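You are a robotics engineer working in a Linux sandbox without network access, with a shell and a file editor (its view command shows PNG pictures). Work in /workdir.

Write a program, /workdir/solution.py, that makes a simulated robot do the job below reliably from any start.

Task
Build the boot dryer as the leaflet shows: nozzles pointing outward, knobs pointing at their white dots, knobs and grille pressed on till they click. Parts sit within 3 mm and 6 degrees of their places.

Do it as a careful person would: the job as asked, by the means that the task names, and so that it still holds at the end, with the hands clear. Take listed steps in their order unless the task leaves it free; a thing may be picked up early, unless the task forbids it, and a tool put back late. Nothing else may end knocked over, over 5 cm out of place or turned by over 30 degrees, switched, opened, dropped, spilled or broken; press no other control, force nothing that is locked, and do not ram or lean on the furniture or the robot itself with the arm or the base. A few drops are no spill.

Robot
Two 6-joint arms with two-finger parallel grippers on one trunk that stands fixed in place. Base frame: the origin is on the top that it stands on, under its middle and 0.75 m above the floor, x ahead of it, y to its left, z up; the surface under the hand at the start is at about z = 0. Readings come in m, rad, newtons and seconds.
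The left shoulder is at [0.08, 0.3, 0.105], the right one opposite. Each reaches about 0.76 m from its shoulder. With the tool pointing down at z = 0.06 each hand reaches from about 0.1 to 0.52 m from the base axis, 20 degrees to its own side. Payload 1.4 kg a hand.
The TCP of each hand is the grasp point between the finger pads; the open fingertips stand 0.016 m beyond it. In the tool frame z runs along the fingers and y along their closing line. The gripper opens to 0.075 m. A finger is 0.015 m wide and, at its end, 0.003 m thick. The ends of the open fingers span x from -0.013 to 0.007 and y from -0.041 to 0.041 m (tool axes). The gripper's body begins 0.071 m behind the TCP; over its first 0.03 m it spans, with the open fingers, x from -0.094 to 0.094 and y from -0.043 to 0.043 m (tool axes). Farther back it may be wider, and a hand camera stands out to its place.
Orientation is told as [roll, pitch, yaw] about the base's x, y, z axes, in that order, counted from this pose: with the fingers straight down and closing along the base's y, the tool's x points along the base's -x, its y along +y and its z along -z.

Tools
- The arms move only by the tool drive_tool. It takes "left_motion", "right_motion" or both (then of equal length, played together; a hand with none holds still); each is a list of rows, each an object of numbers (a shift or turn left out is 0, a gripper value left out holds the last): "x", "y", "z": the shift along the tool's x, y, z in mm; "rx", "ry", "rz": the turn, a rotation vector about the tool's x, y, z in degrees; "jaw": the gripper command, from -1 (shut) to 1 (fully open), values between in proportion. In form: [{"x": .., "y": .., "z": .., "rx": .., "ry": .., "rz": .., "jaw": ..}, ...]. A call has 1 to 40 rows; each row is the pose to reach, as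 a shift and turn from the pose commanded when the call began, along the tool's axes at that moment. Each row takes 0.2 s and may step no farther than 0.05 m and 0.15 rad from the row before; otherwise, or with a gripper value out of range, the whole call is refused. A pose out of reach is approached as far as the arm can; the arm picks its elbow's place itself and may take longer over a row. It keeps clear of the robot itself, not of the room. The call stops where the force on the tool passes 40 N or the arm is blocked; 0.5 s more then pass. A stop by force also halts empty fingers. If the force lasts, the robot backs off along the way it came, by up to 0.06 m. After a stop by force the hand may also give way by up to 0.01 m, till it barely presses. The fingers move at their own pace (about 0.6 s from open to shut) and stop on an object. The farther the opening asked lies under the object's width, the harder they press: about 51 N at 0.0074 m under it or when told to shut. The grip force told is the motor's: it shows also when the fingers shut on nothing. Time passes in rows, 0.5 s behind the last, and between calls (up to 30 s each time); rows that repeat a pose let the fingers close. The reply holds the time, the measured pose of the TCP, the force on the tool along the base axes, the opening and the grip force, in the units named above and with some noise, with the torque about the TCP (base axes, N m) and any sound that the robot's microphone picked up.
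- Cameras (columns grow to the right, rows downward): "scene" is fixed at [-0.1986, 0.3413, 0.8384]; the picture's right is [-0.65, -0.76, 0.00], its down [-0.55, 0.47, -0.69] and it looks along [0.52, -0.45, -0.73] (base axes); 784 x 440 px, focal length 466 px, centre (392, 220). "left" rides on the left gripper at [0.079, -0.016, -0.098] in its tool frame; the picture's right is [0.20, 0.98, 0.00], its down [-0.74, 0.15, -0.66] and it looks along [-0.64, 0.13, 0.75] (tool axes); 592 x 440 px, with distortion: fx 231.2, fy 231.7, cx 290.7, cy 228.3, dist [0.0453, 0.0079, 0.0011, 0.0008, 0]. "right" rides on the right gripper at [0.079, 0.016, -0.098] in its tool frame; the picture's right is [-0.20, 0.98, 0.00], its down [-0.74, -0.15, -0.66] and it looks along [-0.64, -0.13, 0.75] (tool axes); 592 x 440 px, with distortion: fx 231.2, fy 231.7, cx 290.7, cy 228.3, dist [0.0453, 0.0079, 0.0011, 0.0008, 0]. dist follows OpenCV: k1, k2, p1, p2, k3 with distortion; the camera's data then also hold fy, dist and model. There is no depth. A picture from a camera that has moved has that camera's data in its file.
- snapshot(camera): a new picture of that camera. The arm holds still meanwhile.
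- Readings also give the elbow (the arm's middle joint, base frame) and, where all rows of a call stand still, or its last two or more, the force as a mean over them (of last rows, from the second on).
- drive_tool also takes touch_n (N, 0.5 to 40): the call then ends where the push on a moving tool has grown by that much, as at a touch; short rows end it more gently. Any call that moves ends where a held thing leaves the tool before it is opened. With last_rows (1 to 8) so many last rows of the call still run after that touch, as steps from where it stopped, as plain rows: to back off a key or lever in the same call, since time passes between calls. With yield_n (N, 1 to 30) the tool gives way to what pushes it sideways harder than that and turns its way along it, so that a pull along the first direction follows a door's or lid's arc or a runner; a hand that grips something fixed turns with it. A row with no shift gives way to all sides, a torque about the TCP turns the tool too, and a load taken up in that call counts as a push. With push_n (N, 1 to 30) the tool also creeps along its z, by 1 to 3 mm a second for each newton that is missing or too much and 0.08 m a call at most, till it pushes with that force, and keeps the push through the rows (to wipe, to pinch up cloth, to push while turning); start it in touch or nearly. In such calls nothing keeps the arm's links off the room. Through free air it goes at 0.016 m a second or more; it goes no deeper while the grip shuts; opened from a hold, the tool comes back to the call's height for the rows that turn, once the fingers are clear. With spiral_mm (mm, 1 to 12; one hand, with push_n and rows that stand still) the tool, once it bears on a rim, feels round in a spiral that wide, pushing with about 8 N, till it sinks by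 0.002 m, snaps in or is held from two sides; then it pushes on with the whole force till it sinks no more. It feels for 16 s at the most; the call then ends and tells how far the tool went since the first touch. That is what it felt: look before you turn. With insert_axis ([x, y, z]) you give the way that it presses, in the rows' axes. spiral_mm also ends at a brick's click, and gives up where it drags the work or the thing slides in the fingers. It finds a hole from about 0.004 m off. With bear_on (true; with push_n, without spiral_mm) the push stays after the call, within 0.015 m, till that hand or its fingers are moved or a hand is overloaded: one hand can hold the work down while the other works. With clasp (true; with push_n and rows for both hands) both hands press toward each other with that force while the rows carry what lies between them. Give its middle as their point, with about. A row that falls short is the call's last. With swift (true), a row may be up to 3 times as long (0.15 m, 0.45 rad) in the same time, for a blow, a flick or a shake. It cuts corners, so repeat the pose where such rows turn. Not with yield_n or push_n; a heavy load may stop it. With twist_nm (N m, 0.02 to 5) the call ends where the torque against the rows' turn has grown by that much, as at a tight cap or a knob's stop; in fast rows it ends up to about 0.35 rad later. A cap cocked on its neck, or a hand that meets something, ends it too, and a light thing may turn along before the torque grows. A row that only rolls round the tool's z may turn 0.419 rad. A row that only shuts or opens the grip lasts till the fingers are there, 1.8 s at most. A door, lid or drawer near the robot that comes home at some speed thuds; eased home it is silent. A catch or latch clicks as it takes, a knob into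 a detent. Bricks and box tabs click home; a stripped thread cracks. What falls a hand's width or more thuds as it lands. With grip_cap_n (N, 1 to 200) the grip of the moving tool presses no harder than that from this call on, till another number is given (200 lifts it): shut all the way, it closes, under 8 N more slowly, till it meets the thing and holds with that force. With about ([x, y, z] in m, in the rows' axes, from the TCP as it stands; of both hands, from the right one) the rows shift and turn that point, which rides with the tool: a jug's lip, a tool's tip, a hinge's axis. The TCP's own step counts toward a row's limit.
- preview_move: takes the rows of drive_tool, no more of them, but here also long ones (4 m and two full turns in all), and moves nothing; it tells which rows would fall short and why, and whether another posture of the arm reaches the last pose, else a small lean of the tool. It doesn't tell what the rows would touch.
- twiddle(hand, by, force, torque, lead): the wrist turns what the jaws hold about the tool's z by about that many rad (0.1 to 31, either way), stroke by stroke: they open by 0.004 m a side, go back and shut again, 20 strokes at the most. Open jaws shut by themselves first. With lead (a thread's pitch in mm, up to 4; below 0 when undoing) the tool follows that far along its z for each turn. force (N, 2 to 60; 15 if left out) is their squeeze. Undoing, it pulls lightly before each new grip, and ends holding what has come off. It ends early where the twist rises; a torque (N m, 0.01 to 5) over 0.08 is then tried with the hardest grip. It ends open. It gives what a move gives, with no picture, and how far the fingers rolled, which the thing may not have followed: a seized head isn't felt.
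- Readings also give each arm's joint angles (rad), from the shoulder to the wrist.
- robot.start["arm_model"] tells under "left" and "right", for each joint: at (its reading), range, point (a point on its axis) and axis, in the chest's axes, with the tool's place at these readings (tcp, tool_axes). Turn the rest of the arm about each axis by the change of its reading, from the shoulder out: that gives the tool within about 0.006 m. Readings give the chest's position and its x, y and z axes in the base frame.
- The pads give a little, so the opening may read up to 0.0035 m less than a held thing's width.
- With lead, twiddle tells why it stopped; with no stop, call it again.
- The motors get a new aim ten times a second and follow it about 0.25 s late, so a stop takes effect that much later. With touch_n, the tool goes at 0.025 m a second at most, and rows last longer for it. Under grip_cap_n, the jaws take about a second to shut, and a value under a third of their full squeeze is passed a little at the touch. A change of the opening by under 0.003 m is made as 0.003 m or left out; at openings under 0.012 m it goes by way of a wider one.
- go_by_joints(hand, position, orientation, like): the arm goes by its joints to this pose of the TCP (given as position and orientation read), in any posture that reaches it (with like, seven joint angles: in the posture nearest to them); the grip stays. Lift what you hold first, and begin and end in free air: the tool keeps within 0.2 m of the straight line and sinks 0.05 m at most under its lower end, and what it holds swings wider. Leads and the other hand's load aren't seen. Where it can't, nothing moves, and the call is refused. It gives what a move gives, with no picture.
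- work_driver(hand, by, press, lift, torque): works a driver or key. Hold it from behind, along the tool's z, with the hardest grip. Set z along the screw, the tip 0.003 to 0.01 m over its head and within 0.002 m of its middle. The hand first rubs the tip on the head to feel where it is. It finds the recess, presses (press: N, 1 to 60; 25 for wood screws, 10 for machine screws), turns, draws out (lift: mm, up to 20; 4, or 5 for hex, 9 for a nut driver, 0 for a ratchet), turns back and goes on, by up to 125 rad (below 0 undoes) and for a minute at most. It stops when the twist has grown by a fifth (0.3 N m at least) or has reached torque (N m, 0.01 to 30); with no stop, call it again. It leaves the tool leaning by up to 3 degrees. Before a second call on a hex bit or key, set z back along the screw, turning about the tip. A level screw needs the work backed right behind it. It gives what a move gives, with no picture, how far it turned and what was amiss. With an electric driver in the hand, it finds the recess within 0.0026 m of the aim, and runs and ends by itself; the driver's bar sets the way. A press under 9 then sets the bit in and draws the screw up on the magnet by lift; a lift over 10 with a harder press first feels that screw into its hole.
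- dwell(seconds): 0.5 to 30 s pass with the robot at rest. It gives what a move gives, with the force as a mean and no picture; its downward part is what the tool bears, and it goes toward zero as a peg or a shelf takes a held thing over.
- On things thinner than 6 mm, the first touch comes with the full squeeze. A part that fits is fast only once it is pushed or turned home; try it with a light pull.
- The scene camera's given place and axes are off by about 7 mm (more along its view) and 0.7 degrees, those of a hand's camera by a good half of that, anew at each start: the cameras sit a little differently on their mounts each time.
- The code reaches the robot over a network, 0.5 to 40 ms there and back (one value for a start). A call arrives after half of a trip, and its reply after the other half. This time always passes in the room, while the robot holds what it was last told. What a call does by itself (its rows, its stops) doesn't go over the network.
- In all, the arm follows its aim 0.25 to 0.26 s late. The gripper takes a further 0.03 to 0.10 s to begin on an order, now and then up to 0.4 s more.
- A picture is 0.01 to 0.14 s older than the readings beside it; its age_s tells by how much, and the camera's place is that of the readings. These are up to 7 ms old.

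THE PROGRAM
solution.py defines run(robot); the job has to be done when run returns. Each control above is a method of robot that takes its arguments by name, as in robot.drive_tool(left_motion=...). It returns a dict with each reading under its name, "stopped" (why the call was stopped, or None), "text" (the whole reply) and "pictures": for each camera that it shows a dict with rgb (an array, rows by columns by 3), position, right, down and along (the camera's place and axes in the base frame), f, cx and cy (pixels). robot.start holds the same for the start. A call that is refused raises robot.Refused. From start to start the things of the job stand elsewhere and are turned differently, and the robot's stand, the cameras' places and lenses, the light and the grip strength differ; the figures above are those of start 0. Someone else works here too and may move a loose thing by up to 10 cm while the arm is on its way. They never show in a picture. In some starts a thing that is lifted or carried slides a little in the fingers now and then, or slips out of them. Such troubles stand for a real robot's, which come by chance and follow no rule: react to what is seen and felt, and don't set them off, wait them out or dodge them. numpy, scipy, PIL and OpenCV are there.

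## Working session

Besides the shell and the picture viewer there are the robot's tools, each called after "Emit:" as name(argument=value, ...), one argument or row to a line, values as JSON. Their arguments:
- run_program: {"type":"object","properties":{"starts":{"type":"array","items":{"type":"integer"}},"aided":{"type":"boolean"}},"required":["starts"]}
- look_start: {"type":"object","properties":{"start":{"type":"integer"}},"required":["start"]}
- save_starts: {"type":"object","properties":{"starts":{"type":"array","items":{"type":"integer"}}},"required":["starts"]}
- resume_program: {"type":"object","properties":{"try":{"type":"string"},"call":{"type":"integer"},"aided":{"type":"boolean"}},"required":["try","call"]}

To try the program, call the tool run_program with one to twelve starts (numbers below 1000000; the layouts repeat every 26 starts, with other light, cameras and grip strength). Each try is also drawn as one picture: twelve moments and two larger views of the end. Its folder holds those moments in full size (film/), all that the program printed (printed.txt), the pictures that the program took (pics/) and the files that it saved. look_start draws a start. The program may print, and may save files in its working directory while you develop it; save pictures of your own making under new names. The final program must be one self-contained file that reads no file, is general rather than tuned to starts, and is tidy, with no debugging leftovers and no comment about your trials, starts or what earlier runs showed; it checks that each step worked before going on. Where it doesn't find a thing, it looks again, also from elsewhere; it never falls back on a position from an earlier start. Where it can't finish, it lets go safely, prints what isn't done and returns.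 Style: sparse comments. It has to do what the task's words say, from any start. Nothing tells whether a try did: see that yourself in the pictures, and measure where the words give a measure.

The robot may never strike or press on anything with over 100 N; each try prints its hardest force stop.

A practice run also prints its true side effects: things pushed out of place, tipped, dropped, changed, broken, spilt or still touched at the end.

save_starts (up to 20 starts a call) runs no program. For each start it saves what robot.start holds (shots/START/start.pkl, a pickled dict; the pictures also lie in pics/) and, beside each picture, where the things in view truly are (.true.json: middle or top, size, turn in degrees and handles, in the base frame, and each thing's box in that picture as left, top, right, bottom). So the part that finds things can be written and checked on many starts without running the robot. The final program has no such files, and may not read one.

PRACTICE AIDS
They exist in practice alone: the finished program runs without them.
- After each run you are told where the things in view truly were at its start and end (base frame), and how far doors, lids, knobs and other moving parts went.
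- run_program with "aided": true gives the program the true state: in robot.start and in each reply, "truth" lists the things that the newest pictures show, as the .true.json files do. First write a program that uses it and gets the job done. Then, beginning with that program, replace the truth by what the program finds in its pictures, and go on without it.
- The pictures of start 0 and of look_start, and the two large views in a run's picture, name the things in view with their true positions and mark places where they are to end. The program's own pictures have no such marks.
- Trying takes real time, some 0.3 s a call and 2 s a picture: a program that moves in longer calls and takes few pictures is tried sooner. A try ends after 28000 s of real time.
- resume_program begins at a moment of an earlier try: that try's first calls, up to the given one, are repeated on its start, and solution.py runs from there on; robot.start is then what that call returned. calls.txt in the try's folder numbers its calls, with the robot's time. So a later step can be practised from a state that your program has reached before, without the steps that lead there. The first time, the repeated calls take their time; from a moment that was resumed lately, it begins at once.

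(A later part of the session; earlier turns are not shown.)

```bash
cd /workdir; cat src/65_scene.py
```

```text
# ---------------------------------------------------------------- planning

PARKED = np.array([0, -0.7, 1.75, 1.15, 0, 0])
LOOK_HEIGHT = 0.13


def overlook(tools, level=False):
    return backed_off(tools, np.maximum(1.05 * (LOOK_HEIGHT - tools[..., 2, 3]), 0.06), level)


@dataclass
class Move:
    """One carry of a part: the arm, its grip, and the pose to reach, on the table or in the dryer's frame."""
    score: float
    part: Part
    hand: str
    hold: Hold
    grip: np.ndarray
    target: np.ndarray
    place: Place = None
    held: np.ndarray = None
    gripped: np.ndarray = None


def best_of(moves):
    return max((move for move in moves if move and move.score > 0), key=lambda move: move.score, default=None)


def merit(hold, take, give):
    """Favours room at both ends and upright fingers."""
    least = np.minimum(take, give)
    return np.where(least > 0.002, 0.06 + least.clip(None, 0.015) + 0.2 * (take + give) - hold.cost, -1)


class Planner:
    """Knows what stands where, and chooses grips that have room both at the start and at the goal."""

    def __init__(self, calibration, arms):
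        self.calibration, self.arms = calibration, arms
        self.steps, self.parts, self.room, self.leaflet = leaflet_steps(), [], {}, None
        self.banned = {hand: [] for hand in arms}
        self.keep_off, self.swivel = KEEP_OFF, False
        self.rng = np.random.default_rng(0)

    def open_places(self):
        return [place for step in self.steps for place in step if not place.done]

    def bulk(self, hand, q):
        return Space(self.calibration, hand, [], OPEN).balls(self.calibration.frames(hand, q))

    def blocks(self, hand, without=(), other_parked=True):
        """Everything but the table and the dryer."""
        other = next(arm for arm in self.arms.values() if arm.hand != hand)
        centres, radii = self.bulk(other.hand, PARKED if other_parked else other.q)
        blocks = [slab(centre - r, centre + r, r) for centre, r in zip(centres, radii) if r > 0.01]
        return sum([part.blocks for part in self.parts if part not in without] + list(self.room.values()), blocks)

    def space(self, hand, gap, part=None, held=None):
        """The free space of a hand that holds part at pose held in the tool frame, or nothing."""
        probes = np.zeros((0, 3)) if held is None else apply(held, part.kind.shape.probes())
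        blocks = self.blocks(hand, [part], False) + DRYER.blocks_at(self.calibration.dryer) + [TABLE]
        return Space(self.calibration, hand, blocks, gap, probes)

    def rate(self, hand, hold, gap, blocks, floor, tools, wanted, lifts, level=False):
        """The least room, among blocks and to the joints' limits, as each wanted tool pose is raised or left."""
        arm, height = self.arms[hand], lowest(tools, hand_balls(hand, gap)) - floor
        wanted = wanted & (height > -0.002)
        for tool in self.banned[hand]:
            wanted &= norm(((tools - tool) * [1, 1, 1, 15]).reshape(wanted.shape + (-1,))) > 0.3
        tools, score = tools[wanted], np.full(wanted.shape, -1.0)
        postures = [arm.joints(raised(tools, lift)) for lift in lifts]
        room = np.min([(joint_room(hand, q) - 0.035) / 6 for q in postures], 0)
        room[room < -0.002] = -1
        room = np.minimum(room, np.maximum(1.5 * height, 6 * height - 0.006)[wanted])
        ways_out = [backed_off(tools, 0.025, level), backed_off(tools, 0.045, level), overlook(tools, level)]
        for away in ways_out + [raised(tools, 0.04)] * (floor == 0):
            postures.append(arm.joints(away))
            way = (self.calibration.tool(hand, postures[-1]) - tools)[:, :3, 3]
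            slips_off = (np.abs((way * tools[:, :3, 1]).sum(1)) < (gap - hold.width) / 2 - 0.003) | (way[:, 2] > hold.depth)
            meant = (away - tools)[:, :3, 3]
            room[~(slips_off & ((way * meant).sum(1) > 0.4 * norm(meant) ** 2))] = -1
        space = Space(self.calibration, hand, blocks, gap, keep_off=self.keep_off)
        for q in postures:
            live = room > -0.005
            room[live] = np.minimum(room[live], space.clearance(q[live]))
        score[wanted] = room
        return score

    def rate_on_table(self, hand, hold, tools, wanted, *without):
        blocks = self.blocks(hand, without) + DRYER.blocks_at(self.calibration.dryer)
        return self.rate(hand, hold, hold.opening, blocks, 0, tools, wanted & (tools[..., 2, 2] < -0.4), [0])

    def rate_on_dryer(self, hand, hold, tools, wanted, place, *without, levels=(False, True)):
        dryer = self.calibration.dryer
        blocks = self.blocks(hand, [*without, place.below and place.below.part])
        blocks += [block for block in DRYER.blocks_at(dryer)[2:] if norm((block[0] - dryer @ place.pose())[:2, 3]) > MM]
        wanted = wanted & (tools[..., 2, 0] < 0.3) & (tools[..., 2, 2] < 0.2)
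        lifts = [0] if place.part else [0, place.depth, place.depth + 0.016]
        return np.max([self.rate(hand, hold, hold.parting, blocks, DECK * MM, tools, wanted, lifts, level)
                       for level in levels if place.kind.swivels or not level], 0)

    def room_at(self, move, tool, place, levels=(False, True)):
        if place:
            return self.rate_on_dryer(move.hand, move.hold, tool[None], True, place, move.part, levels=levels)[0]
        return self.rate_on_table(move.hand, move.hold, tool[None], True, move.part)[0]

    def leaves_level(self, move, tool):
        """Whether the hand had better come to and leave a seated nozzle on the level."""
        place = move.part.place
        if not place or not place.kind.swivels:
            return False
        return self.room_at(move, tool, place, [False]) < min(0.006, self.room_at(move, tool, place, [True]))

    def retarget(self, move):
        """Turns the goal to the nearest yaw that will do and has room for the grip as it really is."""
        kind = move.part.kind
        angles = wrap(np.linspace(0, 2 * np.pi, 36 if kind.swivels else kind.turns, endpoint=False))
        tools = self.calibration.dryer @ move.target @ turn(2, angles) @ inv(move.held)
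        room = self.rate_on_dryer(move.hand, move.hold, tools, True, move.place, move.part)
        if room.max() < -0.003:
            raise Failed(f'the {kind.name} has shifted too far in the fingers')
        enough = 0.001 if kind.swivels else 0.008
        move.target = move.target @ turn(2, angles[np.argmax(room.clip(None, enough) - 0.002 * np.abs(angles))])

    def rate_take(self, hand, hold, part, *without):
        """Scores of the grips on a loose part; low where the camera would not see it."""
        tools = part.pose @ hold.grips
        score = self.rate_on_table(hand, hold, tools, hold.allowed, part, *without)
        good = score > 0.003
        eyes = (np.array([overlook(tools[good]), backed_off(tools[good], 0.037)]) @ MOUNT[hand])[..., :3, 3]
        rays = between(apply(part.pose, hold.point[None]), eyes, 10)
        hidden = distance(self.blocks(hand, [part, *without]), rays).min((0, 1)) < 0.003
        score[good] = np.where(hidden, 0.003, score[good])
        return score

    def rate_give(self, hand, hold, place):
        """Scores of the grips at a place, each for the best of the yaws that will do, and those yaws."""
        swivel = self.swivel and place.kind.swivels
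        tools = self.calibration.dryer @ place.pose() @ hold.grips
        score = self.rate_on_dryer(hand, hold, tools, (hold.allowed | swivel) & (not hold.rough), place)
        steps = np.arange(-17, 19) if swivel else np.arange(0, 36, 36 // place.kind.turns)
        rolled = np.array([np.roll(score, -k, 0) for k in steps])
        if swivel:
            rolled = rolled.clip(None, 0.015) * (1 - np.abs(steps) / 24)[:, None, None]
        return np.where(hold.allowed, rolled.max(0), -1), steps[rolled.argmax(0)] * 10 * DEG

    def direct(self, parts, places):
        """Pairs the parts with the places; gives the easiest move of the best pairing, or None."""
        moves = {}
        for hand, hold in itertools.product(self.arms, places[0].kind.holds):
            takes = {part: self.rate_take(hand, hold, part) for part in parts}
            for place in places if any(take.max() > 0 for take in takes.values()) else ():
                give, yaws = self.rate_give(hand, hold, place)
                for part, take in takes.items():
                    score = merit(hold, take, give)
                    k = np.unravel_index(score.argmax(), score.shape)
                    move = Move(score[k], part, hand, hold, hold.grips[k], place.pose() @ turn(2, yaws[k]), place)
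                    moves[part, place] = best_of([move, moves.get((part, place))])
        orders = itertools.permutations(places + [None] * (len(parts) - len(places)))
        pairings = [list(filter(None, map(moves.get, zip(parts, order)))) for order in orders]
        return best_of(max(pairings, key=lambda pairing: sum(move.score for move in pairing)))

    def reseat(self, place):
        """The move that turns a part on its seat the farthest toward its proper yaw."""
        dryer, part, moves = self.calibration.dryer, place.part, []
        off = wrap(heading(dryer @ place.pose()) - heading(part.pose), 2 * np.pi / place.kind.turns)
        start = inv(dryer) @ standing(*(dryer @ place.pose())[:2, 3], heading(part.pose), place.seat * MM)
        for hand, hold in itertools.product(self.arms, place.kind.holds):
            score = self.rate_on_dryer(hand, hold, dryer @ start @ hold.grips, not hold.rough, place, part)
            least = np.where(hold.allowed, score, -1)
            for k in range(1, int(abs(off) / DEG / 10) + 2):
                least = np.minimum(least, np.roll(score, -k * int(np.sign(off)), 0))
                best = merit(hold, least, least)
                target = start @ turn(2, np.clip(off, -10 * k * DEG, 10 * k * DEG))
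                moves.append(Move(best.max() * k, part, hand, hold, hold.grips[best == best.max()][0], target, place))
        return best_of(moves)

    def free_spots(self, part, count, rest=np.eye(4)):
        """Poses on the table with room all round."""
        size = np.abs(apply(rest, part.kind.shape.corners)[:, :2]).max()
        spots = self.rng.uniform(self.bounds[0] + [0.1, 0.07, 0.012], self.bounds[1] - [0.1, 0.07, -0.012], (4000, 3))
        blocks = self.blocks('left', [part]) + STAND + DRYER.blocks_at(self.calibration.dryer)
        spots = spots[distance(blocks, spots, 0.1) > size + 0.025][:count]
        return shift(spots * [1, 1, 0]) @ turn(2, self.rng.uniform(-np.pi, np.pi, len(spots))) @ rest

    def at_spots(self, hand, hold, score, spots, part):
        """For each spot the best of some grips that have this score elsewhere, and the room at both ends."""
        best = np.where(len(spots) and hold.above_table(spots[0]), merit(hold, score, score), -1).ravel()
        good = np.flatnonzero(best > 0)
        if not len(good):
            return np.full(len(spots), -1.0), spots
        good = good[np.argsort(self.rng.uniform(0, 0.01, len(good)) - best[good])[:12]]
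        grips = hold.grips.reshape(-1, 4, 4)[good]
        there = self.rate_on_table(hand, hold, spots[:, None] @ grips, True, part)
        both = np.minimum(there, score.ravel()[good]) + 0.1 * there
        return both.max(1), grips[both.argmax(1)]

    def relay(self, part, places, spots=None):
        """The best move of a part to a free spot from which it can go to one of the places, or else be stood up."""
        options = list(itertools.product(self.arms, part.kind.holds))
        takes = [self.rate_take(hand, hold, part) for hand, hold in options]
        if np.max(takes) < 0.002:
            return None
        spots = self.free_spots(part, 600) if spots is None else spots
        gives = [np.max([self.rate_give(hand, hold, place)[0] for place in places], 0) if places else
                 0.015 * (hold.allowed & hold.above_table(np.eye(4))) for hand, hold in options]
        onward = np.max([self.at_spots(*option, give, spots, part)[0] for option, give in zip(options, gives)], 0)
        spots, onward, moves = spots[onward > 0.007], onward[onward > 0.007], []
        for (hand, hold), take in zip(options, takes) if len(spots) else ():
            score, grips = self.at_spots(hand, hold, take, spots, part)
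            way = norm(spots[:, :3, 3] - part.pose[:3, 3])
            score = np.where(score > 0.002, np.minimum(score, onward) + 0.3 * (score + onward) + 0.01 * (1.5 - way), -1)
            best = score.argmax()
            moves.append(Move(score[best] * hold.liking, part, hand, hold, grips[best], spots[best]))
        return best_of(moves)

    def unblock(self, part):
        """The best move of a neighbour that keeps the fingers from a part."""
        near = [other for other in self.parts
                if other is not part and not other.place and norm((other.pose - part.pose)[:3, 3]) < 0.17]
        options = list(itertools.product(self.arms, part.kind.holds))

        def room(*group):
            return max(self.rate_take(*option, part, *group).max() for option in options)

        groups, gain = [*itertools.combinations(near, 1), *itertools.combinations(near, 2)], max(room(), 0) + 0.004
        for other in (other for group in groups if room(*group) > gain for other in group):
            spots = self.free_spots(other, 800)
            spots = spots[norm(spots[:, :3, 3] - part.pose[:3, 3]) > 0.18]
            move = self.relay(other, [place for place in self.open_places() if place.kind is other.kind], spots)
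            if move:
                return move
        return None

    def options(self, places):
        """Moves toward filling these places, the simplest first; None where a way is shut."""
        for place in places:
            if place.part:
                yield self.reseat(place)
        places = [place for place in places if not place.part]
        for kind in dict.fromkeys(place.kind for place in places):
            parts = [part for part in self.parts if part.kind is kind and not part.place]
            free = [place for place in places if place.kind is kind]
            if kind.swivels:
                self.swivel = False
                free = [min(free, key=lambda place: sum((self.rate_give(hand, kind.holds[0], place)[0] > 0).sum()
                                                        for hand in self.arms))]
            for self.swivel in (False, True)[:1 + kind.swivels]:
                yield self.direct(parts, free)
                yield best_of(self.relay(part, free) for part in parts)
            self.swivel = True
            for part in parts:
                if lean(part.pose) > 0.3:
                    yield self.relay(part, [], self.free_spots(part, 600, kind.rest(part.pose)))
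            yield best_of(self.unblock(part) for part in parts)

    def choose(self, places):
        """The next move; failing that with less room to the robot, and then also of those that went wrong."""
        for _ in range(1 + any(self.banned.values())):
            for self.keep_off in KEEP_OFF - np.array([0, 5, 11, 17]) * MM:
                for move in filter(None, self.options(places)):
                    return move
            self.banned = {hand: [] for hand in self.arms}
        return None
```

```bash
cd /workdir; cat src/90_builder.py
```

```text
# ---------------------------------------------------------------- building

def upright(pose, point):
    """A pose set straight about one of its points."""
    x, y, z = apply(pose, point[None])[0]
    return standing(x, y, heading(pose), z) @ shift(-point)


class Builder(Surveyor):
    def measure_held(self, view, move):
        """Finds how the part lies in the fingers, where it may have slid or swung round the pinch."""
        mount, kind, pad = self.calibration.mount(move.hand), move.part.kind, shift(move.hold.pad)

        def near(held, play):
            A = adjoint(inv(held) @ pad)
            spread = A @ np.diag(np.square(play)) @ A.T * MM ** 2 + spread_of(0, 0, 0.03)
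            return search_fit(kind.shape, view, inv(mount) @ held, spread, self.rng)

        wide = [6, 0.6, 6, 10, 120, 10]
        still, moved = near(move.gripped, [1.2, 0.6, 1.2, 8, 20, 8]), near(move.gripped, wide)
        if max(still.share, moved.share) < 0.4:
            swung = pad @ turn(1, np.array([-4, -3, -2, -1, 1, 2, 3, 4]) * 0.3) @ inv(pad) @ move.gripped
            others = [near(held, wide) for held in [*swung, *kind.spun(move.gripped)[1:]]]
            moved = max([moved] + [found for found in others if found.share > 0.5], key=lambda found: found.score)
        best = moved if moved.score > still.score + 0.08 * still.count else still
        if best.share > (0.3 if best is still else 0.4):
            move.held = kind.like(move.held, mount @ best.pose)
            move.gripped = move.held if best is moved else move.gripped

    def approach(self, arm, move):
        """Brings the open fingers round the part; tells whether the plan still holds for what is seen."""
        part, hold, planned = move.part, move.hold, move.part.pose
        level = self.leaves_level(move, planned @ move.grip)
        lookout = overlook(planned @ move.grip, level)
        self.go(arm, arm.joints(lookout), hold.parting if part.place else hold.opening)
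        for close in (False, True):
            view = self.look(arm.hand)
            if part.place:
                self.sight(view, self.in_the_way(view))
                pose = self.measure(view, part, spread_of([0.0012, 0.0012, 0.002], 0.005, 0.008))
                part.pose = upright(part.pose if pose is None else pose, hold.point)
            else:
                angle = 0.02 if close else 0.04 if lean(part.pose) < 0.05 else 0.12
                spread = on_table(part.pose, 0.002 if close else 0.005, angle)
                pose = self.measure(view, part, spread, any_yaw=not close)
                if pose is None and not self.hidden(view, part):
                    self.mirages.append(part)
                    self.lose(part, part.pose[:3, 3])
                    arm.line_to(lookout)
                    return False
                part.pose = part.pose if pose is None else pose
            tool = part.pose @ move.grip
            if not close:
                self.review(view, part)
                if self.lost_at is not None or norm(to_twist(inv(planned) @ part.pose)[3:]) > 12 * DEG:
                    return False
                if self.room_at(move, tool, part.place, [level]) < -0.001:
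                    return False
                if not arm.allows(*(backed_off(tool, by, level) for by in (0.03, 0.01, -0.005))):
                    raise Failed('the hand would come too near the robot')
                arm.line_to(backed_off(tool, 0.037, level))
        arm.line_to(backed_off(tool, 0.019, level))
        arm.settle(backed_off(tool, 0.018, level), hold.pad, 0.0015, 3)
        arm.line_to(backed_off(tool, 0.001, level), 0.008)
        arm.settle(tool, hold.pad, 0.001, 7)
        if norm(arm.miss(tool, hold.pad)) > 0.004:
            arm.adrift = True
            arm.withdraw(level)
            raise Failed(f'the fingers did not get round the {part.kind.name}')
        return True

    def grasp(self, arm, move):
        part, hold = move.part, move.hold
        move.held = inv(arm.tool) @ part.pose @ hold.rock
        move.held[1, 3] -= apply(move.held, hold.point[None])[0, 1]
        move.gripped = move.held
        arm.jaws(0)
        if not -0.005 < arm.gap - hold.width < 0.003 or arm.gap < 0.002:
            self.let_go(arm, move)
            self.lose(part, part.pose[:3, 3])
            raise Failed(f'the grip on the {part.kind.name} missed')

    def look_held(self, arm, move):
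        self.feel(arm, move.part)
        view = self.look(arm.hand)
        self.measure_held(view, move)
        move.part.pose = arm.tool @ move.held
        return view

    def let_go(self, arm, move):
        move.part.pose, move.held = arm.tool @ move.held, None
        level = self.leaves_level(move, arm.tool)
        arm.jaws(move.hold.parting)
        arm.withdraw(level)

    def footing(self, move):
        """The tool pose that sets a part down, leaning or a little high if the hand needs that to clear the table."""
        leans = np.array([0, 2, -2, 4, -4, 6, -6, 9, -9]) * DEG
        tools = move.target @ inv(move.held) @ turn(1, leans)
        low = apply(np.r_[[move.target], tools @ move.held], move.part.kind.shape.corners)[..., 2].min(1)
        tools = raised(tools, (low[0] - low[1:])[:, None])
        fall = (0.001 - lowest(tools, hand_balls(move.hand, move.hold.opening))).clip(0)
        tools = raised(tools, fall[:, None])
        room = self.rate_on_table(move.hand, move.hold, tools, fall < 0.015, move.part)
        if room.max() < -0.003:
            raise Failed(f'there is no room to set the {move.part.kind.name} down')
        return tools[np.argmax(room.clip(None, 0.001) - fall - 0.015 * np.abs(leans))]

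    def put_down(self, arm, move):
        part = move.part
        self.go(arm, arm.joints(raised(move.target, 0.04) @ inv(move.held)), None, part, move.held)
        self.look_held(arm, move)
        tool, middle = self.footing(move), apply(move.held, part.kind.shape.middle[None])[0]
        arm.line_to(raised(tool, 0.004))
        arm.settle(raised(tool, 0.002), middle, 0.0015, 4)
        self.feel(arm, part)
        arm.press(middle, 4)
        self.let_go(arm, move)
        part.pose = move.target
        view = self.look(arm.hand)
        pose = self.measure(view, part, on_table(move.target, 0.004, 0.06))
        if pose is not None:
            part.pose = pose
        elif not self.hidden(view, part):
            self.lose(part, move.target[:3, 3])

    def put_away(self, arm, move, origin):
        """Sets down a part that could not be brought where it was meant to go: back, or on a free spot."""
        spots = np.r_[[origin], self.free_spots(move.part, 1500)]
        for _ in range(3):
            room = self.rate_on_table(arm.hand, move.hold, spots @ inv(move.held), True, move.part)
            best = np.argmax(room.clip(None, 0.012) - 0.005 * norm(spots[:, :3, 3] - origin[:3, 3]))
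            move.target = spots[best] if room[best] > 0 else origin
            spots = np.r_[[origin], spots[norm(spots[:, :3, 3] - move.target[:3, 3]) > 0.05]]
            with suppress(Failed):
                self.put_down(arm, move)
            if move.held is None or move.part not in self.parts:
                return
        arm.line_to(raised(arm.tool, -(arm.tool @ move.held)[2, 3]), touch_n=12)
        self.let_go(arm, move)
        self.lose(move.part, move.part.pose[:3, 3])

    def goal(self, view, move):
        """The part's seat, as this picture shows the dryer and the stack that it goes on."""
        below = move.place.below
        self.sight(view, self.in_the_way(view))
        goal = self.calibration.dryer @ move.target
        if below and below.kind in (TUBE, EXTENSION):
            pose = self.measure(view, below.part, spread_of([0.0012, 0.0012, 0.001], 0.006, 0.001))
            if pose is not None:
                goal[:3, 3] = apply(pose, (move.place.seat - below.seat) * MM * Z[None])[0]
        return goal

    def line_up(self, arm, move):
        """Holds the part straight over its place; gives the tool's pose at which it would be seated."""
        place, goal = move.place, self.calibration.dryer @ move.target
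        for _ in range(3):
            arm.line_to(raised(goal, place.depth + 0.01) @ inv(move.held))
            goal = self.goal(self.look_held(arm, move), move)
            off = to_twist(inv(move.part.pose) @ goal)
            if norm(off[:2]) < 0.004 and norm(off[3:]) < 3 * DEG:
                break
            if self.room_at(move, goal @ inv(move.held), place) < -0.003:
                raise Failed(f'the {place.kind.name} has shifted too far in the fingers')
        return goal @ inv(move.held)

    def enter(self, arm, move, seated):
        """Lowers the part a little way on to its place; tells whether it got past the rim."""
        depth, foot = move.place.depth, move.held[:3, 3]

        def entered():
            return -arm.miss(seated, foot)[2] < depth - 0.003

        arm.line_to(raised(seated, depth + 0.0035), 0.006)
        arm.settle(raised(seated, depth + 0.0022), foot, 0.0005, 9)
        arm.line_to(raised(seated, max(depth - 0.007, 0)), 0.003)
        for _ in range(4):
            if not entered():
                arm.settle(raised(seated, depth - 0.005), foot, 0, 1)
        if not entered():
            arm.press(foot, 8)
        self.feel(arm, move.part)
        return entered()

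    def push_home(self, arm, move, seated):
        """Presses the part on to its seat; tells whether it clicked or, if it makes no click, got there."""
        foot, kind = move.held[:3, 3], move.part.kind
        arm.line_to(seated, 0.005)
        for force in (15, 25, 34) if kind.clicks else (5, 15):
            arm.press(foot, force)
            self.feel(arm, move.part)
            if arm.clicked if kind.clicks else arm.miss(seated, foot)[2] > (-0.002 if force < 10 else -0.004):
                return True
        return False

    def put_on(self, arm, move):
        place, part = move.place, move.part
        self.retarget(move)
        seated = self.calibration.dryer @ move.target @ inv(move.held)
        self.go(arm, arm.joints(raised(seated, place.depth + 0.016)), None, part, move.held)
        if not arm.allows(raised(seated, 0.02), raised(seated, -0.028 if part.kind.clicks else -0.008)):
            raise Failed('the hand would come too near the robot')
        arm.clicked = False
        for farther in (0, 0, 0.002, -0.002):
            seated = self.line_up(arm, move)
            view_line = unit((seated @ move.held - seated @ MOUNT[arm.hand])[:3, 3] * [1, 1, 0])
            seated = shift(farther * view_line) @ seated
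            if self.enter(arm, move, seated) and self.push_home(arm, move, seated):
                part.place, place.part = place, part
                return
            arm.line_to(raised(arm.tool, seated[2, 3] + place.depth + 0.014 - arm.tool[2, 3]), 0.006)
        raise Failed(f'the {part.kind.name} does not go on')

    def turn_on_seat(self, arm, move):
        """Turns a seated part about its own axis to the yaw wanted, and presses it home again."""
        goal = standing(*move.part.pose[:2, 3], heading(self.calibration.dryer @ move.target), move.place.seat * MM)
        for _ in range(3):
            off = wrap(heading(goal) - heading(arm.tool @ move.held))
            if abs(off) < DEG:
                break
            for angle in np.linspace(-off, 0, 2 + int(abs(off) / 0.3))[1:]:
                arm.line_to(goal @ turn(2, angle) @ inv(move.held), 0.008)
            before = move.held
            self.look_held(arm, move)
            move.held = before @ turn(2, heading(inv(before) @ move.held))
        arm.clicked = True
        self.push_home(arm, move, goal @ inv(move.held))

    def inspect(self, place, view=None):
        """Measures how a part sits on its place, from a better side where this picture won't do."""
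        part, views = place.part, self.views_of(place.part)
        for view in itertools.islice(itertools.chain([view] if view else [], views), 3):
            self.sight(view, self.in_the_way(view))
            pose = self.measure(view, part, SEATED, any_yaw=part.kind.swivels, least=0.45)
            if pose is not None:
                part.pose = pose
                break
        else:
            if view and self.colour_share(view, part, part.kind.colour) < 0.2 and not self.hidden(view, part):
                self.lose(part, part.pose[:3, 3])
                raise Failed(f'the {part.kind.name} has come off')
        off = to_twist(inv(self.calibration.dryer @ place.pose()) @ part.pose)
        yaw = wrap(heading(part.pose) - heading(self.calibration.dryer) - place.yaw, 2 * np.pi / part.kind.turns)
        place.sound = off[2] < 0.003 and (part.kind.turns == 36 or abs(yaw) < 3 * DEG)
        place.done = place.sound or place.tries > (6 if part.kind.swivels else 2)

    def carry(self, move):
        arm, part, origin = self.arms[move.hand], move.part, move.part.pose
        blamed = origin @ move.grip
        try:
            self.make_way(arm)
            if not self.approach(arm, move):
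                return
            self.grasp(arm, move)
            if part.place:
                self.turn_on_seat(arm, move)
            else:
                origin, lifted = part.pose, raised(arm.tool, 0.04)
                arm.line_to(lifted if arm.allows(lifted) else backed_off(arm.tool, 0.04))
                self.look_held(arm, move)
                if not move.place:
                    return self.put_down(arm, move)
                blamed = self.calibration.dryer @ move.target @ move.grip
                self.put_on(arm, move)
        except Failed:
            self.banned[arm.hand].append(blamed)
            if move.held is not None and part.place:
                self.let_go(arm, move)
            elif move.held is not None and part in self.parts:
                self.put_away(arm, move, origin)
            raise
        self.let_go(arm, move)
        part.pose = self.calibration.dryer @ move.target
        move.place.tries += 1
        self.inspect(move.place, None if part.kind.swivels else self.look(arm.hand))

    def advance(self, places):
        """Does one thing toward filling these places."""
        self.watch()
        if self.lost_at is not None:
            self.search()
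        move = self.choose(places)
        if move:
            return self.carry(move)
        place = places[0]
        place.setbacks += 1
        if place.setbacks > 3:
            raise Stuck(f'no {place.kind.name} is to be had')
        for part in [part for part in self.parts if part.kind is place.kind and not part.place]:
            self.lose(part, part.pose[:3, 3])
        self.search()

    def build(self):
        self.prepare()
        self.search()
        problem, checked = 'it takes too many tries', False
        for _ in range(90):
            places = next(filter(None, ([place for place in step if not place.done] for step in self.steps)), None)
            if checked and not places:
                return
            try:
                if places:
                    self.advance(places)
                else:
                    checked = True
                    for place in self.steps[-2] + self.steps[-1]:
                        self.inspect(place)
            except Failed as failure:
                problem = failure
        raise Stuck(problem)


def run(robot):
    builder = Builder(robot)
    try:
        builder.build()
    except (Failed, Stuck) as failure:
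        print('Stopped because', failure)
    for arm in builder.arms.values():
        with suppress(Failed):
            builder.park(arm)
    left = [place.kind.name for place in itertools.chain(*builder.steps) if not place.sound]
    if left:
        print('Not properly fitted:', ', '.join(left))
```

```bash
cd /workdir; cat src/70_finding.py src/80_survey.py
```

```text
# ---------------------------------------------------------------- finding things

CELL = 0.005
FLOOR = grid(np.arange(-0.1, 0.9, CELL), np.arange(-1, 0.9, CELL), [0.0])[:, :, 0]


def worth(colour):
    """What each label tells about a point being inside a thing of this colour."""
    table = np.zeros(len(LABEL), np.float32)
    table[[LABEL['wood'], LABEL[colour]]] = -2, 1
    return table


def table_bounds(views):
    """The lowest and the highest corner of the table top."""
    wood = np.any([view.lookup(view.labels, FLOOR, LABEL['unseen']) == LABEL['wood'] for view in views], 0)
    cells = FLOOR[cv2.morphologyEx(wood.astype(np.uint8), cv2.MORPH_OPEN, np.ones((7, 7))) > 0]
    if len(cells) < 2000:
        raise Failed('the table is not in sight')
    low, high = np.percentile(cells, [0.1, 99.9], 0)
    return np.array([low, np.maximum(high, SHOULDER['left'][:3, 3] * Y + 0.05 * Y)])


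def likeliest(views, colour, points, places, bias=0):
    """Of many places (x, y, yaw) of a big thing, the one where its points show its colour best."""
    poses = shift(places * [1, 1, 0]) @ turn(2, places[:, 2])
    points = apply(poses, points)
    score = sum(worth(colour)[view.lookup(view.labels, points, LABEL['unseen'])].mean(1) for view in views)
    return poses[np.argmax(score / len(views) + bias)]


def dryer_by_colour(view, guess, doubt):
    steps = np.linspace(-1, 1, 31) * min(3 * doubt, 0.25)
    places = grid(steps, steps, np.arange(-5, 6) * min(7 * DEG, doubt)).reshape(-1, 3)
    deck = grid(np.linspace(-110, 110, 6), np.linspace(-125, 125, 6), [DECK]).reshape(-1, 3) * MM
    bias = -0.03 * (norm(places[:, :2]) / doubt) ** 2
    return likeliest([view], 'black', deck, places + [*guess[:2, 3], heading(guess)], bias)


def find_leaflet(views, dryer):
    """The leaflet stands at the front of the bright patch behind the dryer where no wood shows."""
    x, y = dryer[:2, 3]
    places = grid(x + np.arange(0.1, 0.36, 0.008), y + np.arange(-0.25, 0.25, 0.01), np.arange(-2, 3) * 4 * DEG)
    places = places.reshape(-1, 3)
    face = apply(LEAFLET.blocks[0][0], grid([-1], np.linspace(-0.97, 0.97, 11), [-0.97, -0.8, -0.5]).reshape(-1, 3)
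                 * LEAFLET.blocks[0][1])
    pose = likeliest(views, 'white', face, places, -2 * places[:, 0])
    sights = [(view, inv(view.pose), [(DRYER, inv(view.pose) @ dryer)]) for view in views]
    return fit(LEAFLET, pose, spread_of([0.015, 0.015, 0.001], 0.003, 0.05), sights, (14, 10, 6, 4, 3))


class Evidence:
    """For each colour, how well the pictures agree that a point over the table is in an unknown thing."""

    LEVEL = 0.01

    def __init__(self, views, bounds, known):
        """known lists the shape, the pose and the colours of things that are accounted for."""
        self.low = bounds[0] + [0, 0, self.LEVEL / 2]
        axes = [np.arange(a, b, CELL) for a, b in zip(*bounds[:, :2])] + [np.arange(self.low[2], 0.1, self.LEVEL)]
        self.points = grid(*axes)
        self.votes = np.zeros((len(LABEL),) + self.points.shape[:3], np.float32)
        for view in views:
            labels = view.labels.copy()
            for shape, pose, colours in known:
                outline = np.zeros_like(labels)
                view.paint(outline, shape, inv(view.pose) @ pose, 1)
                outline = cv2.dilate(outline, np.ones((5, 5), np.uint8)) > 0
                labels[outline & np.isin(labels, [LABEL[colour] for colour in colours])] = LABEL['unseen']
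            weight = 1 / (0.5 + (norm(self.points[:, :, :1] - view.pose[:3, 3]) / 0.35) ** 2)
            seen = view.lookup(labels, self.points, LABEL['unseen'])
            for label, votes in enumerate(self.votes[:-1]):
                votes += weight * (seen == label)

    def peaks(self, kind, rest, count, allowed):
        """The best few poses for a part in a rest on the allowed cells: its colour within it and free air round it."""
        total = self.votes.sum(0) + 0.3
        coloured = np.tensordot(worth(kind.colour), self.votes, 1) / total
        empty = np.minimum((4 * self.votes[LABEL['wood']] + 0.3) / total - 1, 0)
        nx, ny, nz = total.shape
        poses = turn(2, kind.yaws(rest)) @ rest
        scores = np.zeros((len(poses), nx, ny), np.float32)
        for volume, probes in ((coloured, kind.inside), (empty, kind.around)):
            volume = np.pad(volume, ((24, 24), (24, 24), (0, 0)), 'edge')
            for score, pose in zip(scores, poses):
                cells = np.rint(apply(pose, probes) / [CELL, CELL, self.LEVEL] + [24, 24, -0.5]).astype(int)
                cells = cells[(cells[:, 2] >= 0) & (cells[:, 2] < nz)]
                for i, j, k in cells:
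                    score += volume[i:i + nx, j:j + ny, k] / len(cells)
        floor, found = self.points[:, :, 0], []
        best = np.where(allowed, scores.max(0), -3)
        for _ in range(count):
            i, j = np.unravel_index(best.argmax(), best.shape)
            found.append((best[i, j], shift(floor[i, j] * [1, 1, 0]) @ poses[scores[:, i, j].argmax()]))
            best[norm(floor - floor[i, j]) < 0.035] = -3
        return found


def shown_share(view, shape, T, blockers):
    """The share of a shape's edges that nothing hides and that lie in the picture."""
    eye = inv(T)[:3, 3]
    points, _, _, shown = shape.edges(eye)
    return len(visible_edges(view, shape, T, blockers)[0]) / (1 + (~shape.hides(eye, points[shown])).sum())


def confirm(shape, poses, views, others):
    """The best of some poses, fitted to the pictures that show it largest, and the share of edges that match."""
    middle, sights = apply(poses[0], shape.middle[None]), []
    for view in sorted(views, key=lambda view: norm(middle[0] - view.pose[:3, 3]) / view.focal[0]):
        if len(sights) < 4 and view.lookup(view.free, middle, 0)[0]:
            blockers = [(other, inv(view.pose) @ there) for other, there in others]
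            if shown_share(view, shape, inv(view.pose) @ poses[0], blockers) > 0.35:
                sights.append((view, inv(view.pose), blockers))
    if not sights:
        return poses[0], 0
    if lean(poses[0]) > 0.3:
        poses = [poses[0], *leanings(shape, poses[0], sights)]
    trials = [[fit(shape, pose, on_table(pose, 0.004, 0.15), [sight], (6, 4, 3, 2)) for sight in sights] for pose in poses]
    fits = max(trials, key=lambda fits: sum(found.score for found in fits))
    twist = np.average([to_twist(inv(fits[0].pose) @ found.pose) for found in fits], 0,
                       [found.hits * found.share ** 2 + 1e-6 for found in fits])
    return fits[0].pose @ from_twist(twist), np.mean(sorted(found.share for found in fits)[-2:])


def leanings(shape, pose, sights):
    """Ways in which a part may lie, flat or propped up, as the pictures suggest."""
    middle, rng = shift(apply(pose, shape.middle[None])[0]), np.random.default_rng(0)
    ground = apply(pose, shape.corners)[:, 2].min()
    for way, (view, back, blockers) in itertools.product([0 * X, *circle(4)], sights[:2]):
        start = middle @ from_twist(np.r_[0, 0, 0, 0.45 * way]) @ inv(middle) @ pose
        start = raised(start, ground - apply(start, shape.corners)[:, 2].min())
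        found = view.pose @ search_fit(shape, view, back @ start, on_table(start, 0.005, 0.2), rng, blockers).pose
        ray = (middle - view.pose)[:3, 3]
        found = shift(ray / ray[2] * (ground - apply(found, shape.corners)[:, 2].min())) @ found
        yield fit(shape, found, on_table(found, 0.005, 0.2), sights).pose


def on_table(pose, position, yaw):
    """The spread of a thing that may have slid and turned; unless it stands on the table, it may lean too."""
    height, tilt = (0.0012, 0.003) if lean(pose) < 0.05 and pose[2, 3] < 0.01 else (0.5 * position, yaw)
    A = adjoint(inv(pose) @ shift(apply(pose, 0.03 * Z[None])[0]))
    return A @ spread_of([position, position, height], tilt, yaw) @ A.T


# ---------------------------------------------------------------- looking round

SEATED = spread_of([0.0012, 0.0012, 0.002], 0.005, 0.08)
DECK_CORNERS = np.array([(108, 123, DECK), (-108, 123, DECK), (-108, -123, DECK), (108, -123, DECK)]) * MM


class Surveyor(Planner):
    """Moves the arms through free space and keeps the picture of the room up to date."""

    def __init__(self, robot):
        calibration = Calibration()
        super().__init__(calibration, {hand: Arm(robot, hand, calibration) for hand in SHOULDER})
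        self.robot = robot
        self.views, self.latest, self.mirages, self.lost_at = [], {}, [], None

    def go(self, arm, goal, gap=None, part=None, held=None):
        """Takes the hand through free air to a posture."""
        if np.isnan(goal).any():
            raise Failed('a pose is out of reach')
        for _ in range(2):
            for via in self.space(arm.hand, max(arm.gap, gap or 0), part, held).route(arm.q, goal):
                stopped = arm.follow([via])
                if part:
                    self.feel(arm, part)
                if stopped or np.abs(arm.q - via).max() > 0.04:
                    arm.adrift = True
                    break
            else:
                if gap and abs(gap - arm.gap) > 0.002:
                    arm.jaws(gap)
                return
        raise Failed('the arm was held up')

    def feel(self, arm, part):
        """Makes sure that a part is still between the fingers."""
        if arm.gap < 0.002:
            self.lose(part, arm.tool[:3, 3])
            raise Failed(f'the {part.kind.name} slipped out of the fingers')

    def lose(self, part, near):
        self.parts.remove(part)
        self.lost_at = near * [1, 1, 0]
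        if part.place:
            part.place.part, part.place.sound, part.place.done = None, False, False

    def park(self, arm):
        if np.abs(arm.q - PARKED).max() > 0.05:
            self.go(arm, PARKED)

    def make_way(self, arm):
        for other in self.arms.values():
            if other is not arm:
                self.park(other)

    def look(self, camera):
        view = View(camera, self.robot.snapshot(camera=camera)['pictures'][camera])
        if camera in self.arms:
            arm, T = self.arms[camera], inv(self.calibration.mount(camera))
            view.q, view.way = arm.q, arm.way
            view.paint(view.free, PALM, T, 0)
            for side, finger in FINGERS.items():
                view.paint(view.free, finger, T @ shift(side * arm.gap / 2 * Y), 0)
            view.free = cv2.erode(view.free, np.ones((7, 7) if camera in self.latest else (25, 25), np.uint8))
        view.pose = self.calibration.camera(view)[0]
        for other in self.arms.values():
            if other.hand != camera:
                view.blot(*self.bulk(other.hand, other.q))
        self.latest[camera] = view
        return view

    def in_the_way(self, view, *without):
        things = [(part.kind.shape, part.pose) for part in self.parts if part not in without]
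        if view.camera in self.arms:
            things += [(FOOT_PLATE, self.calibration.root(view.camera)),
                       (UPPER_ARM, self.calibration.frames(view.camera, view.q)[1])]
        return [(shape, inv(view.pose) @ pose) for shape, pose in things]

    def sight(self, view, blockers=()):
        """Fits the dryer to a picture and learns from it; tells whether it was there."""
        calibration = self.calibration
        T, J, jitter = calibration.expect(view, calibration.dryer, True)
        spread = J @ calibration.cov @ J.T + jitter
        doubt = np.sqrt(spread.diagonal()[:3].max())
        guesses = [(T, spread)]
        if doubt > (0.03 if view.camera == 'scene' else 0.012):
            dark = inv(view.pose) @ dryer_by_colour(view, calibration.dryer, doubt)
            guesses = [(dark, spread_of([0.01, 0.01, 0.015], 0.04, 0.06))] + guesses * int(doubt < 0.04)
        best = max((search_fit(DRYER, view, *guess, self.rng, blockers) for guess in guesses), key=lambda f: f.score)
        if best.share < 0.45 and best.count >= 100:
            wider = search_fit(DRYER, view, T, spread + spread_of(0.012, 0.035, 0.035), self.rng, blockers)
            best = wider if wider.share > max(0.45, best.share + 0.1) else best
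        if best.share < 0.38 or best.count < 100:
            return False
        before = calibration.dryer
        calibration.add(view, best.pose, best.information)
        view.pose = calibration.camera(view)[0]
        for part in self.parts:
            if part.place:
                part.pose = calibration.dryer @ inv(before) @ part.pose
        return True

    def measure(self, view, part, spread, any_yaw=False, least=0.3):
        """A part's pose as a picture shows it, or None."""
        shape, back = part.kind.shape, inv(view.pose)
        blockers = self.in_the_way(view, part) + [(DRYER, back @ self.calibration.dryer)]
        found = search_fit(shape, view, back @ part.pose, spread, self.rng, blockers)
        for T in part.kind.spun(found.pose)[1:] if any_yaw else ():
            other = fit(shape, T, 4 * spread, [(view, np.eye(4), blockers)], (6, 4, 3, 2, 2))
            found = other if other.score > found.score + 0.05 * found.count else found
        seen = Part(part.kind, part.kind.like(part.pose, view.pose @ found.pose))
        return seen.pose if found.share > least and found.count > 12 and self.colour_share(view, seen) < 0.4 else None

    @staticmethod
    def colour_share(view, part, colour='wood'):
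        return np.mean(view.lookup(view.labels, apply(part.pose, part.kind.inside), LABEL['unseen']) == LABEL[colour])

    def hidden(self, view, part):
        return shown_share(view, part.kind.shape, inv(view.pose) @ part.pose, self.in_the_way(view, part)) < 0.5

    def review(self, view, target):
        """Brings the loose parts round a target up to date, and notes any that have gone."""
        for part in [part for part in self.parts if not part.place and part is not target]:
            if norm((part.pose - view.pose)[:3, 3]) < 0.45 and not self.hidden(view, part):
                if self.colour_share(view, part) > 0.9:
                    self.lose(part, part.pose[:3, 3])
                elif norm((part.pose - target.pose)[:3, 3]) < 0.13:
                    pose = self.measure(view, part, on_table(part.pose, 0.003, 0.03))
                    part.pose = part.pose if pose is None else pose

    def watch(self):
        """Checks by the scene camera whether bare table now shows where a loose part or the dryer stood."""
        views = self.latest['scene'], self.look('scene')
        for part in [part for part in self.parts if not part.place]:
            if self.colour_share(views[0], part) < 0.6 and self.colour_share(views[1], part) > 0.9:
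                self.lose(part, part.pose[:3, 3])
        rim = apply(self.calibration.dryer, between(DECK_CORNERS, np.roll(DECK_CORNERS, 1, 0), 12).reshape(-1, 3))
        before, now = (np.sum(view.lookup(view.labels, rim, LABEL['unseen']) == LABEL['wood']) for view in views)
        if now > before + 5:
            self.calibration.loosen(0.05)
            if not self.sight(views[1]):
                for arm in self.arms.values():
                    self.park(arm)
                self.sight(self.look('scene'))

    def views_of(self, part):
        """Takes pictures of a seated part from the sides that tell the most about its pose."""
        shape, options, n = part.kind.shape, [], 1500
        middle = apply(part.pose, shape.middle[None])[0]
        for hand, arm in self.arms.items():
            view = copy.copy(self.latest[hand])
            yaws, tilts = self.rng.uniform(-2, 2, n), self.rng.uniform(0, 80 * DEG, n)
            aside = self.rng.uniform([-0.12, -0.06, 0.04], [0.0, 0.06, 0.14], (n, 3))
            places = (pointing(middle, yaws, tilts) @ shift(-aside))[:, :3, 3]
            for q in self.lookouts(arm, places, yaws, tilts)[:40]:
                view.pose, view.q = self.calibration.tool(hand, q) @ MOUNT[hand], q
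                T = inv(view.pose) @ part.pose
                points, normals, _, _ = visible_edges(view, shape, T, self.in_the_way(view, part))
                rows = (np.c_[normals, np.cross(points, normals)] * view.focal[0] / points[:, 2:]) @ adjoint(T)
                doubt = np.linalg.inv(rows.T @ rows + np.linalg.inv(4 * SEATED)).diagonal()
                parked = np.abs(arm.q - PARKED).max() < 0.05
                options.append(((doubt[5] * (part.kind.turns < 36) + 400 * doubt[2]) * (1 + parked), arm, q, view.pose))
        while options:
            _, arm, q, pose = min(options, key=lambda option: option[0])
            options = [option for option in options if norm((option[3] - pose)[:3, 3]) > 0.06]
            with suppress(Failed):
                self.make_way(arm)
                self.go(arm, q, OPEN)
                yield self.look(arm.hand)

    def lookouts(self, arm, places, yaws, tilts):
        """The postures with good room among those that point the fingers like this."""
        q = arm.joints(pointing(places, yaws, tilts))
        q = q[joint_room(arm.hand, q) > 0.06]
        return q[self.space(arm.hand, OPEN).clearance(q) > 0.024]

    def calibrate(self, arm, count=8):
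        """Looks at the dryer from the postures that teach the most about the arm."""
        calibration, n = self.calibration, 2500
        self.make_way(arm)
        seen = 0
        for attempt in range(2 * count):
            centre = calibration.dryer[:3, 3]
            places = centre + self.rng.uniform([-0.2, -0.25, 0.135], [0.06, 0.25, 0.26], (n, 3))
            toward = centre + 0.08 * X - places
            yaws = np.arctan2(toward[:, 1], toward[:, 0]) + self.rng.uniform(-0.6, 0.6, n)
            q = self.lookouts(arm, places, yaws, self.rng.uniform(0, 40 * DEG, n))
            x, y, depth = (inv(calibration.tool(arm.hand, q) @ MOUNT[arm.hand]) @ [*centre[:2], 0.05, 1]).T[:3]
            good = (np.abs(x / depth) < 0.5) & (np.abs(y / depth + 0.275) < 0.275)
            if not good.any():
                break
            gain = (depth - 2 * np.abs(x) + self.rng.normal(0, 0.03 * attempt, len(x)))[good]
            if seen:
                gain = [calibration.doubt(arm.hand, posture) for posture in q[good][:120]]
            self.go(arm, q[good][np.argmax(gain)], OPEN)
            arm.take(self.robot.dwell(seconds=0.5))
            view = self.look(arm.hand)
            if self.sight(view):
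                self.views.append(view)
                self.guard_leaflet()
                seen += 1
                if seen == count:
                    return
        if seen < count - 3:
            raise Failed('the dryer is not in sight')

    def guard_leaflet(self):
        """Until the leaflet is found, keeps clear of wherever it might stand."""
        if self.leaflet is None:
            behind = standing(self.calibration.dryer[0, 3] + 0.15, 0) @ turn(1, 20 * DEG)
            T, half, corner = slab([0, -0.6, 0], [0.3, 0.6, 0.31])
            self.room['leaflet'] = [(behind @ T, half, corner)]

    def fence(self, views):
        """Walls rise behind and to the right of the table; other things stand beyond its left edge."""
        self.bounds = (_, right, _), (back, left, _) = table_bounds(views)
        self.room['walls'] = [slab([-1, -2, 0], [2, right, 1]), slab([back, -2, 0], [2, 2, 1]),
                              slab([0.1, left + 0.03, 0], [2, 2, 0.27])]

    def prepare(self):
        self.fence([View('scene', self.robot.start['pictures']['scene'])])
        self.room['unknown'] = [slab([-1, -1, 0], [1, 1, 0.1])]
        self.guard_leaflet()
        for arm in self.arms.values():
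            arm.follow([arm.q - [0, 0.25, 0, 0, 0, 0]])
        for arm in self.arms.values():
            self.park(arm)
        for hand in ('right', 'left'):
            self.calibrate(self.arms[hand])
        self.park(self.arms['left'])
        scene = self.look('scene')
        if self.sight(scene):
            self.views.append(scene)
        for view in self.views:
            view.pose = self.calibration.camera(view)[0]
        found = find_leaflet(self.views, self.calibration.dryer)
        if found.share > 0.15:
            self.leaflet = found.pose
            self.room['leaflet'] = LEAFLET.blocks_at(found.pose)

    def coverage(self, view, pose, cells):
        """How well a camera at this pose would show each cell."""
        view = copy.copy(view)
        view.pose, eye = pose, pose[:3, 3]
        away = norm(cells - eye)
        shown = view.lookup(view.free, cells, 0) * np.clip(1.7 - away / 0.35, 0.3 * (eye[2] > 0.5), 1) * eye[2] / away
        for shape, T in [(DRYER, self.calibration.dryer)] + [(LEAFLET, self.leaflet)] * (self.leaflet is not None):
            back = inv(T)
            shown[shown > 0] *= ~shape.hides(apply(back, eye[None])[0], apply(back, cells[shown > 0]))
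        return shown

    def look_round(self, count, near=None, doubtful=()):
        """Adds the pictures that show most of what the others don't: near a point, or of doubtful cells."""
        cells = FLOOR[::4, ::4].reshape(-1, 3)
        cells = cells[((cells > self.bounds[0]) & (cells < self.bounds[1]))[:, :2].all(1) & (distance(STAND, cells) > 0.02)]
        need = np.clip(0.7 + 8 * cells[:, 0], 0.1, 1) if near is None else 0.01 + np.exp(-(norm(cells - near) / 0.15) ** 2)
        for view in self.views:
            need *= 1 - 0.7 * self.coverage(view, view.pose, cells + 0.008 * Z)
        if len(doubtful):
            cells, need = np.r_[cells, doubtful[::12]], np.r_[need, np.full(len(doubtful[::12]), need.max() / 2)]
        cells = cells + 0.008 * Z
        options, n = [], 1200
        for hand, arm in self.arms.items():
            swing = self.rng.uniform(-2.3, 2.3, n)
            places = SHOULDER[hand][:3, 3] + self.rng.uniform(0.15, 0.5, (n, 1)) * turn(2, swing)[:, :3, 0]
            places[:, 2] = self.rng.uniform(0.14, 0.26, n)
            for q in self.lookouts(arm, places, swing + self.rng.uniform(-1.5, 1.5, n), self.rng.uniform(-0.3, 0.4, n))[:120]:
                pose = self.calibration.tool(hand, q) @ self.calibration.mount(hand)
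                options.append((hand, q, self.coverage(self.latest[hand], pose, cells)))
        chosen = []
        for _ in range(min(count, len(options))):
            chosen.append(options.pop(np.argmax([shown @ need for _, _, shown in options])))
            need *= 1 - 0.7 * chosen[-1][2]
        for hand, q, _ in sorted(chosen, key=lambda option: (option[0], option[1][0])):
            try:
                self.make_way(self.arms[hand])
                self.go(self.arms[hand], q, OPEN)
            except Failed:
                continue
            self.views.append(self.look(hand))

    def missing(self):
        kinds = [place.kind for step in self.steps for place in step]
        for part in self.parts:
            kinds.remove(part.kind)
        return kinds

    def detect(self, fallen=False):
        """Adds the missing parts that the pictures show; gives the cells that they leave in doubt."""
        dryer = self.calibration.dryer
        known = [(DRYER, dryer, ['black'])] + [(part.kind.shape, part.pose, [part.kind.colour]) for part in self.parts]
        blocks = DRYER.blocks_at(dryer) + self.room['walls'] + [(T, half + 0.016, corner) for T, half, corner in STAND]
        if self.leaflet is not None:
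            known.append((LEAFLET, self.leaflet, ['white', 'black']))
            T, half, corner = slab([0, -0.2, 0], [0.4, 0.2, 1])
            blocks.append((self.leaflet @ T, half, corner))
        evidence, others = Evidence(self.views, self.bounds, known), [thing[:2] for thing in known]
        floor = evidence.points[:, :, 0] * [1, 1, 0]
        levels = {0: distance(blocks, floor) > 0.012, DECK * MM: distance(DRYER.blocks_at(dryer), floor + 0.02 * Z) < 0}
        missing, offers = self.missing(), []
        for kind in dict.fromkeys(missing):
            for level, rest in itertools.islice(itertools.product(levels, kind.rests), None if fallen else 1):
                for score, pose in evidence.peaks(kind, raised(rest, level), missing.count(kind) + 2, levels[level]):
                    if score > 0.05:
                        pose, share = confirm(kind.shape, [pose], self.views, others)
                        offers.append((score + 2 * share - 0.3 * self.refuted(kind, pose), Part(kind, pose)))
        for place in self.open_places() if fallen else ():
            if place.kind in missing and not place.part and (not place.below or place.below.part):
                seat = dryer @ place.pose()
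                poses = [seat, raised(seat, 0.8 * place.depth)]
                pose, share = confirm(place.kind.shape, np.concatenate([*map(place.kind.spun, poses)]), self.views, others)
                offers.append((3.5 * share * (share > 0.5), Part(place.kind, pose, place)))
        for merit, part in sorted(offers, key=lambda offer: -offer[0]):
            taken = [block for other in self.parts if not (part.place and other.place) for block in other.blocks]
            if merit > 0.9 and part.kind in self.missing() and distance(taken, apply(part.pose, part.kind.inside)).min() > 0:
                if part.kind.turns < 36 and lean(part.pose) < 0.3:
                    part.pose = confirm(part.kind.shape, part.kind.spun(part.pose), self.views, others)[0]
                elif part.kind.turns == 36 and lean(part.pose) > 0.3:
                    part.pose = part.pose @ turn(2, np.arctan2(-part.pose[2, 1], -part.pose[2, 0]))
                self.parts.append(part)
                if part.place:
                    part.place.part = part
        blocks += [block for part in self.parts for block in part.blocks]
        return floor[(evidence.votes[LABEL['wood'], :, :, 0] < 0.1) & (distance(blocks, floor) > 0.015)]

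    def refuted(self, kind, pose):
        """How often a close look has failed to show such a part like this."""
        return sum(other.kind is kind and norm(to_twist(inv(other.pose) @ pose) / np.repeat([0.02, 0.5], 3)) < 1
                   for other in self.mirages)

    def search(self):
        """Looks until all parts are found, keeping the hands above any that aren't."""
        near, self.lost_at = self.lost_at, None
        self.room['unknown'] = [slab([-1, -1, 0], [1, 1, 0.1])]
        try:
            self.look_round(*((10,) if near is None else (3, near)))
            for part in [part for part in self.parts if near is not None and norm(part.pose[:3, 3] - near) < 0.3]:
                others = [(other.kind.shape, other.pose) for other in self.parts if other is not part]
                others.append((DRYER, self.calibration.dryer))
                if not part.place and 0 < confirm(part.kind.shape, [part.pose], self.views, others)[1] < 0.25:
                    self.parts.remove(part)
            for attempt in range(5):
                doubtful = self.detect(near is not None or attempt > 2)
                if not self.missing() or attempt == 4:
                    break
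                self.look_round(3, near if attempt < 1 else None, doubtful)
        finally:
            self.views = []
            del self.room['unknown']
```

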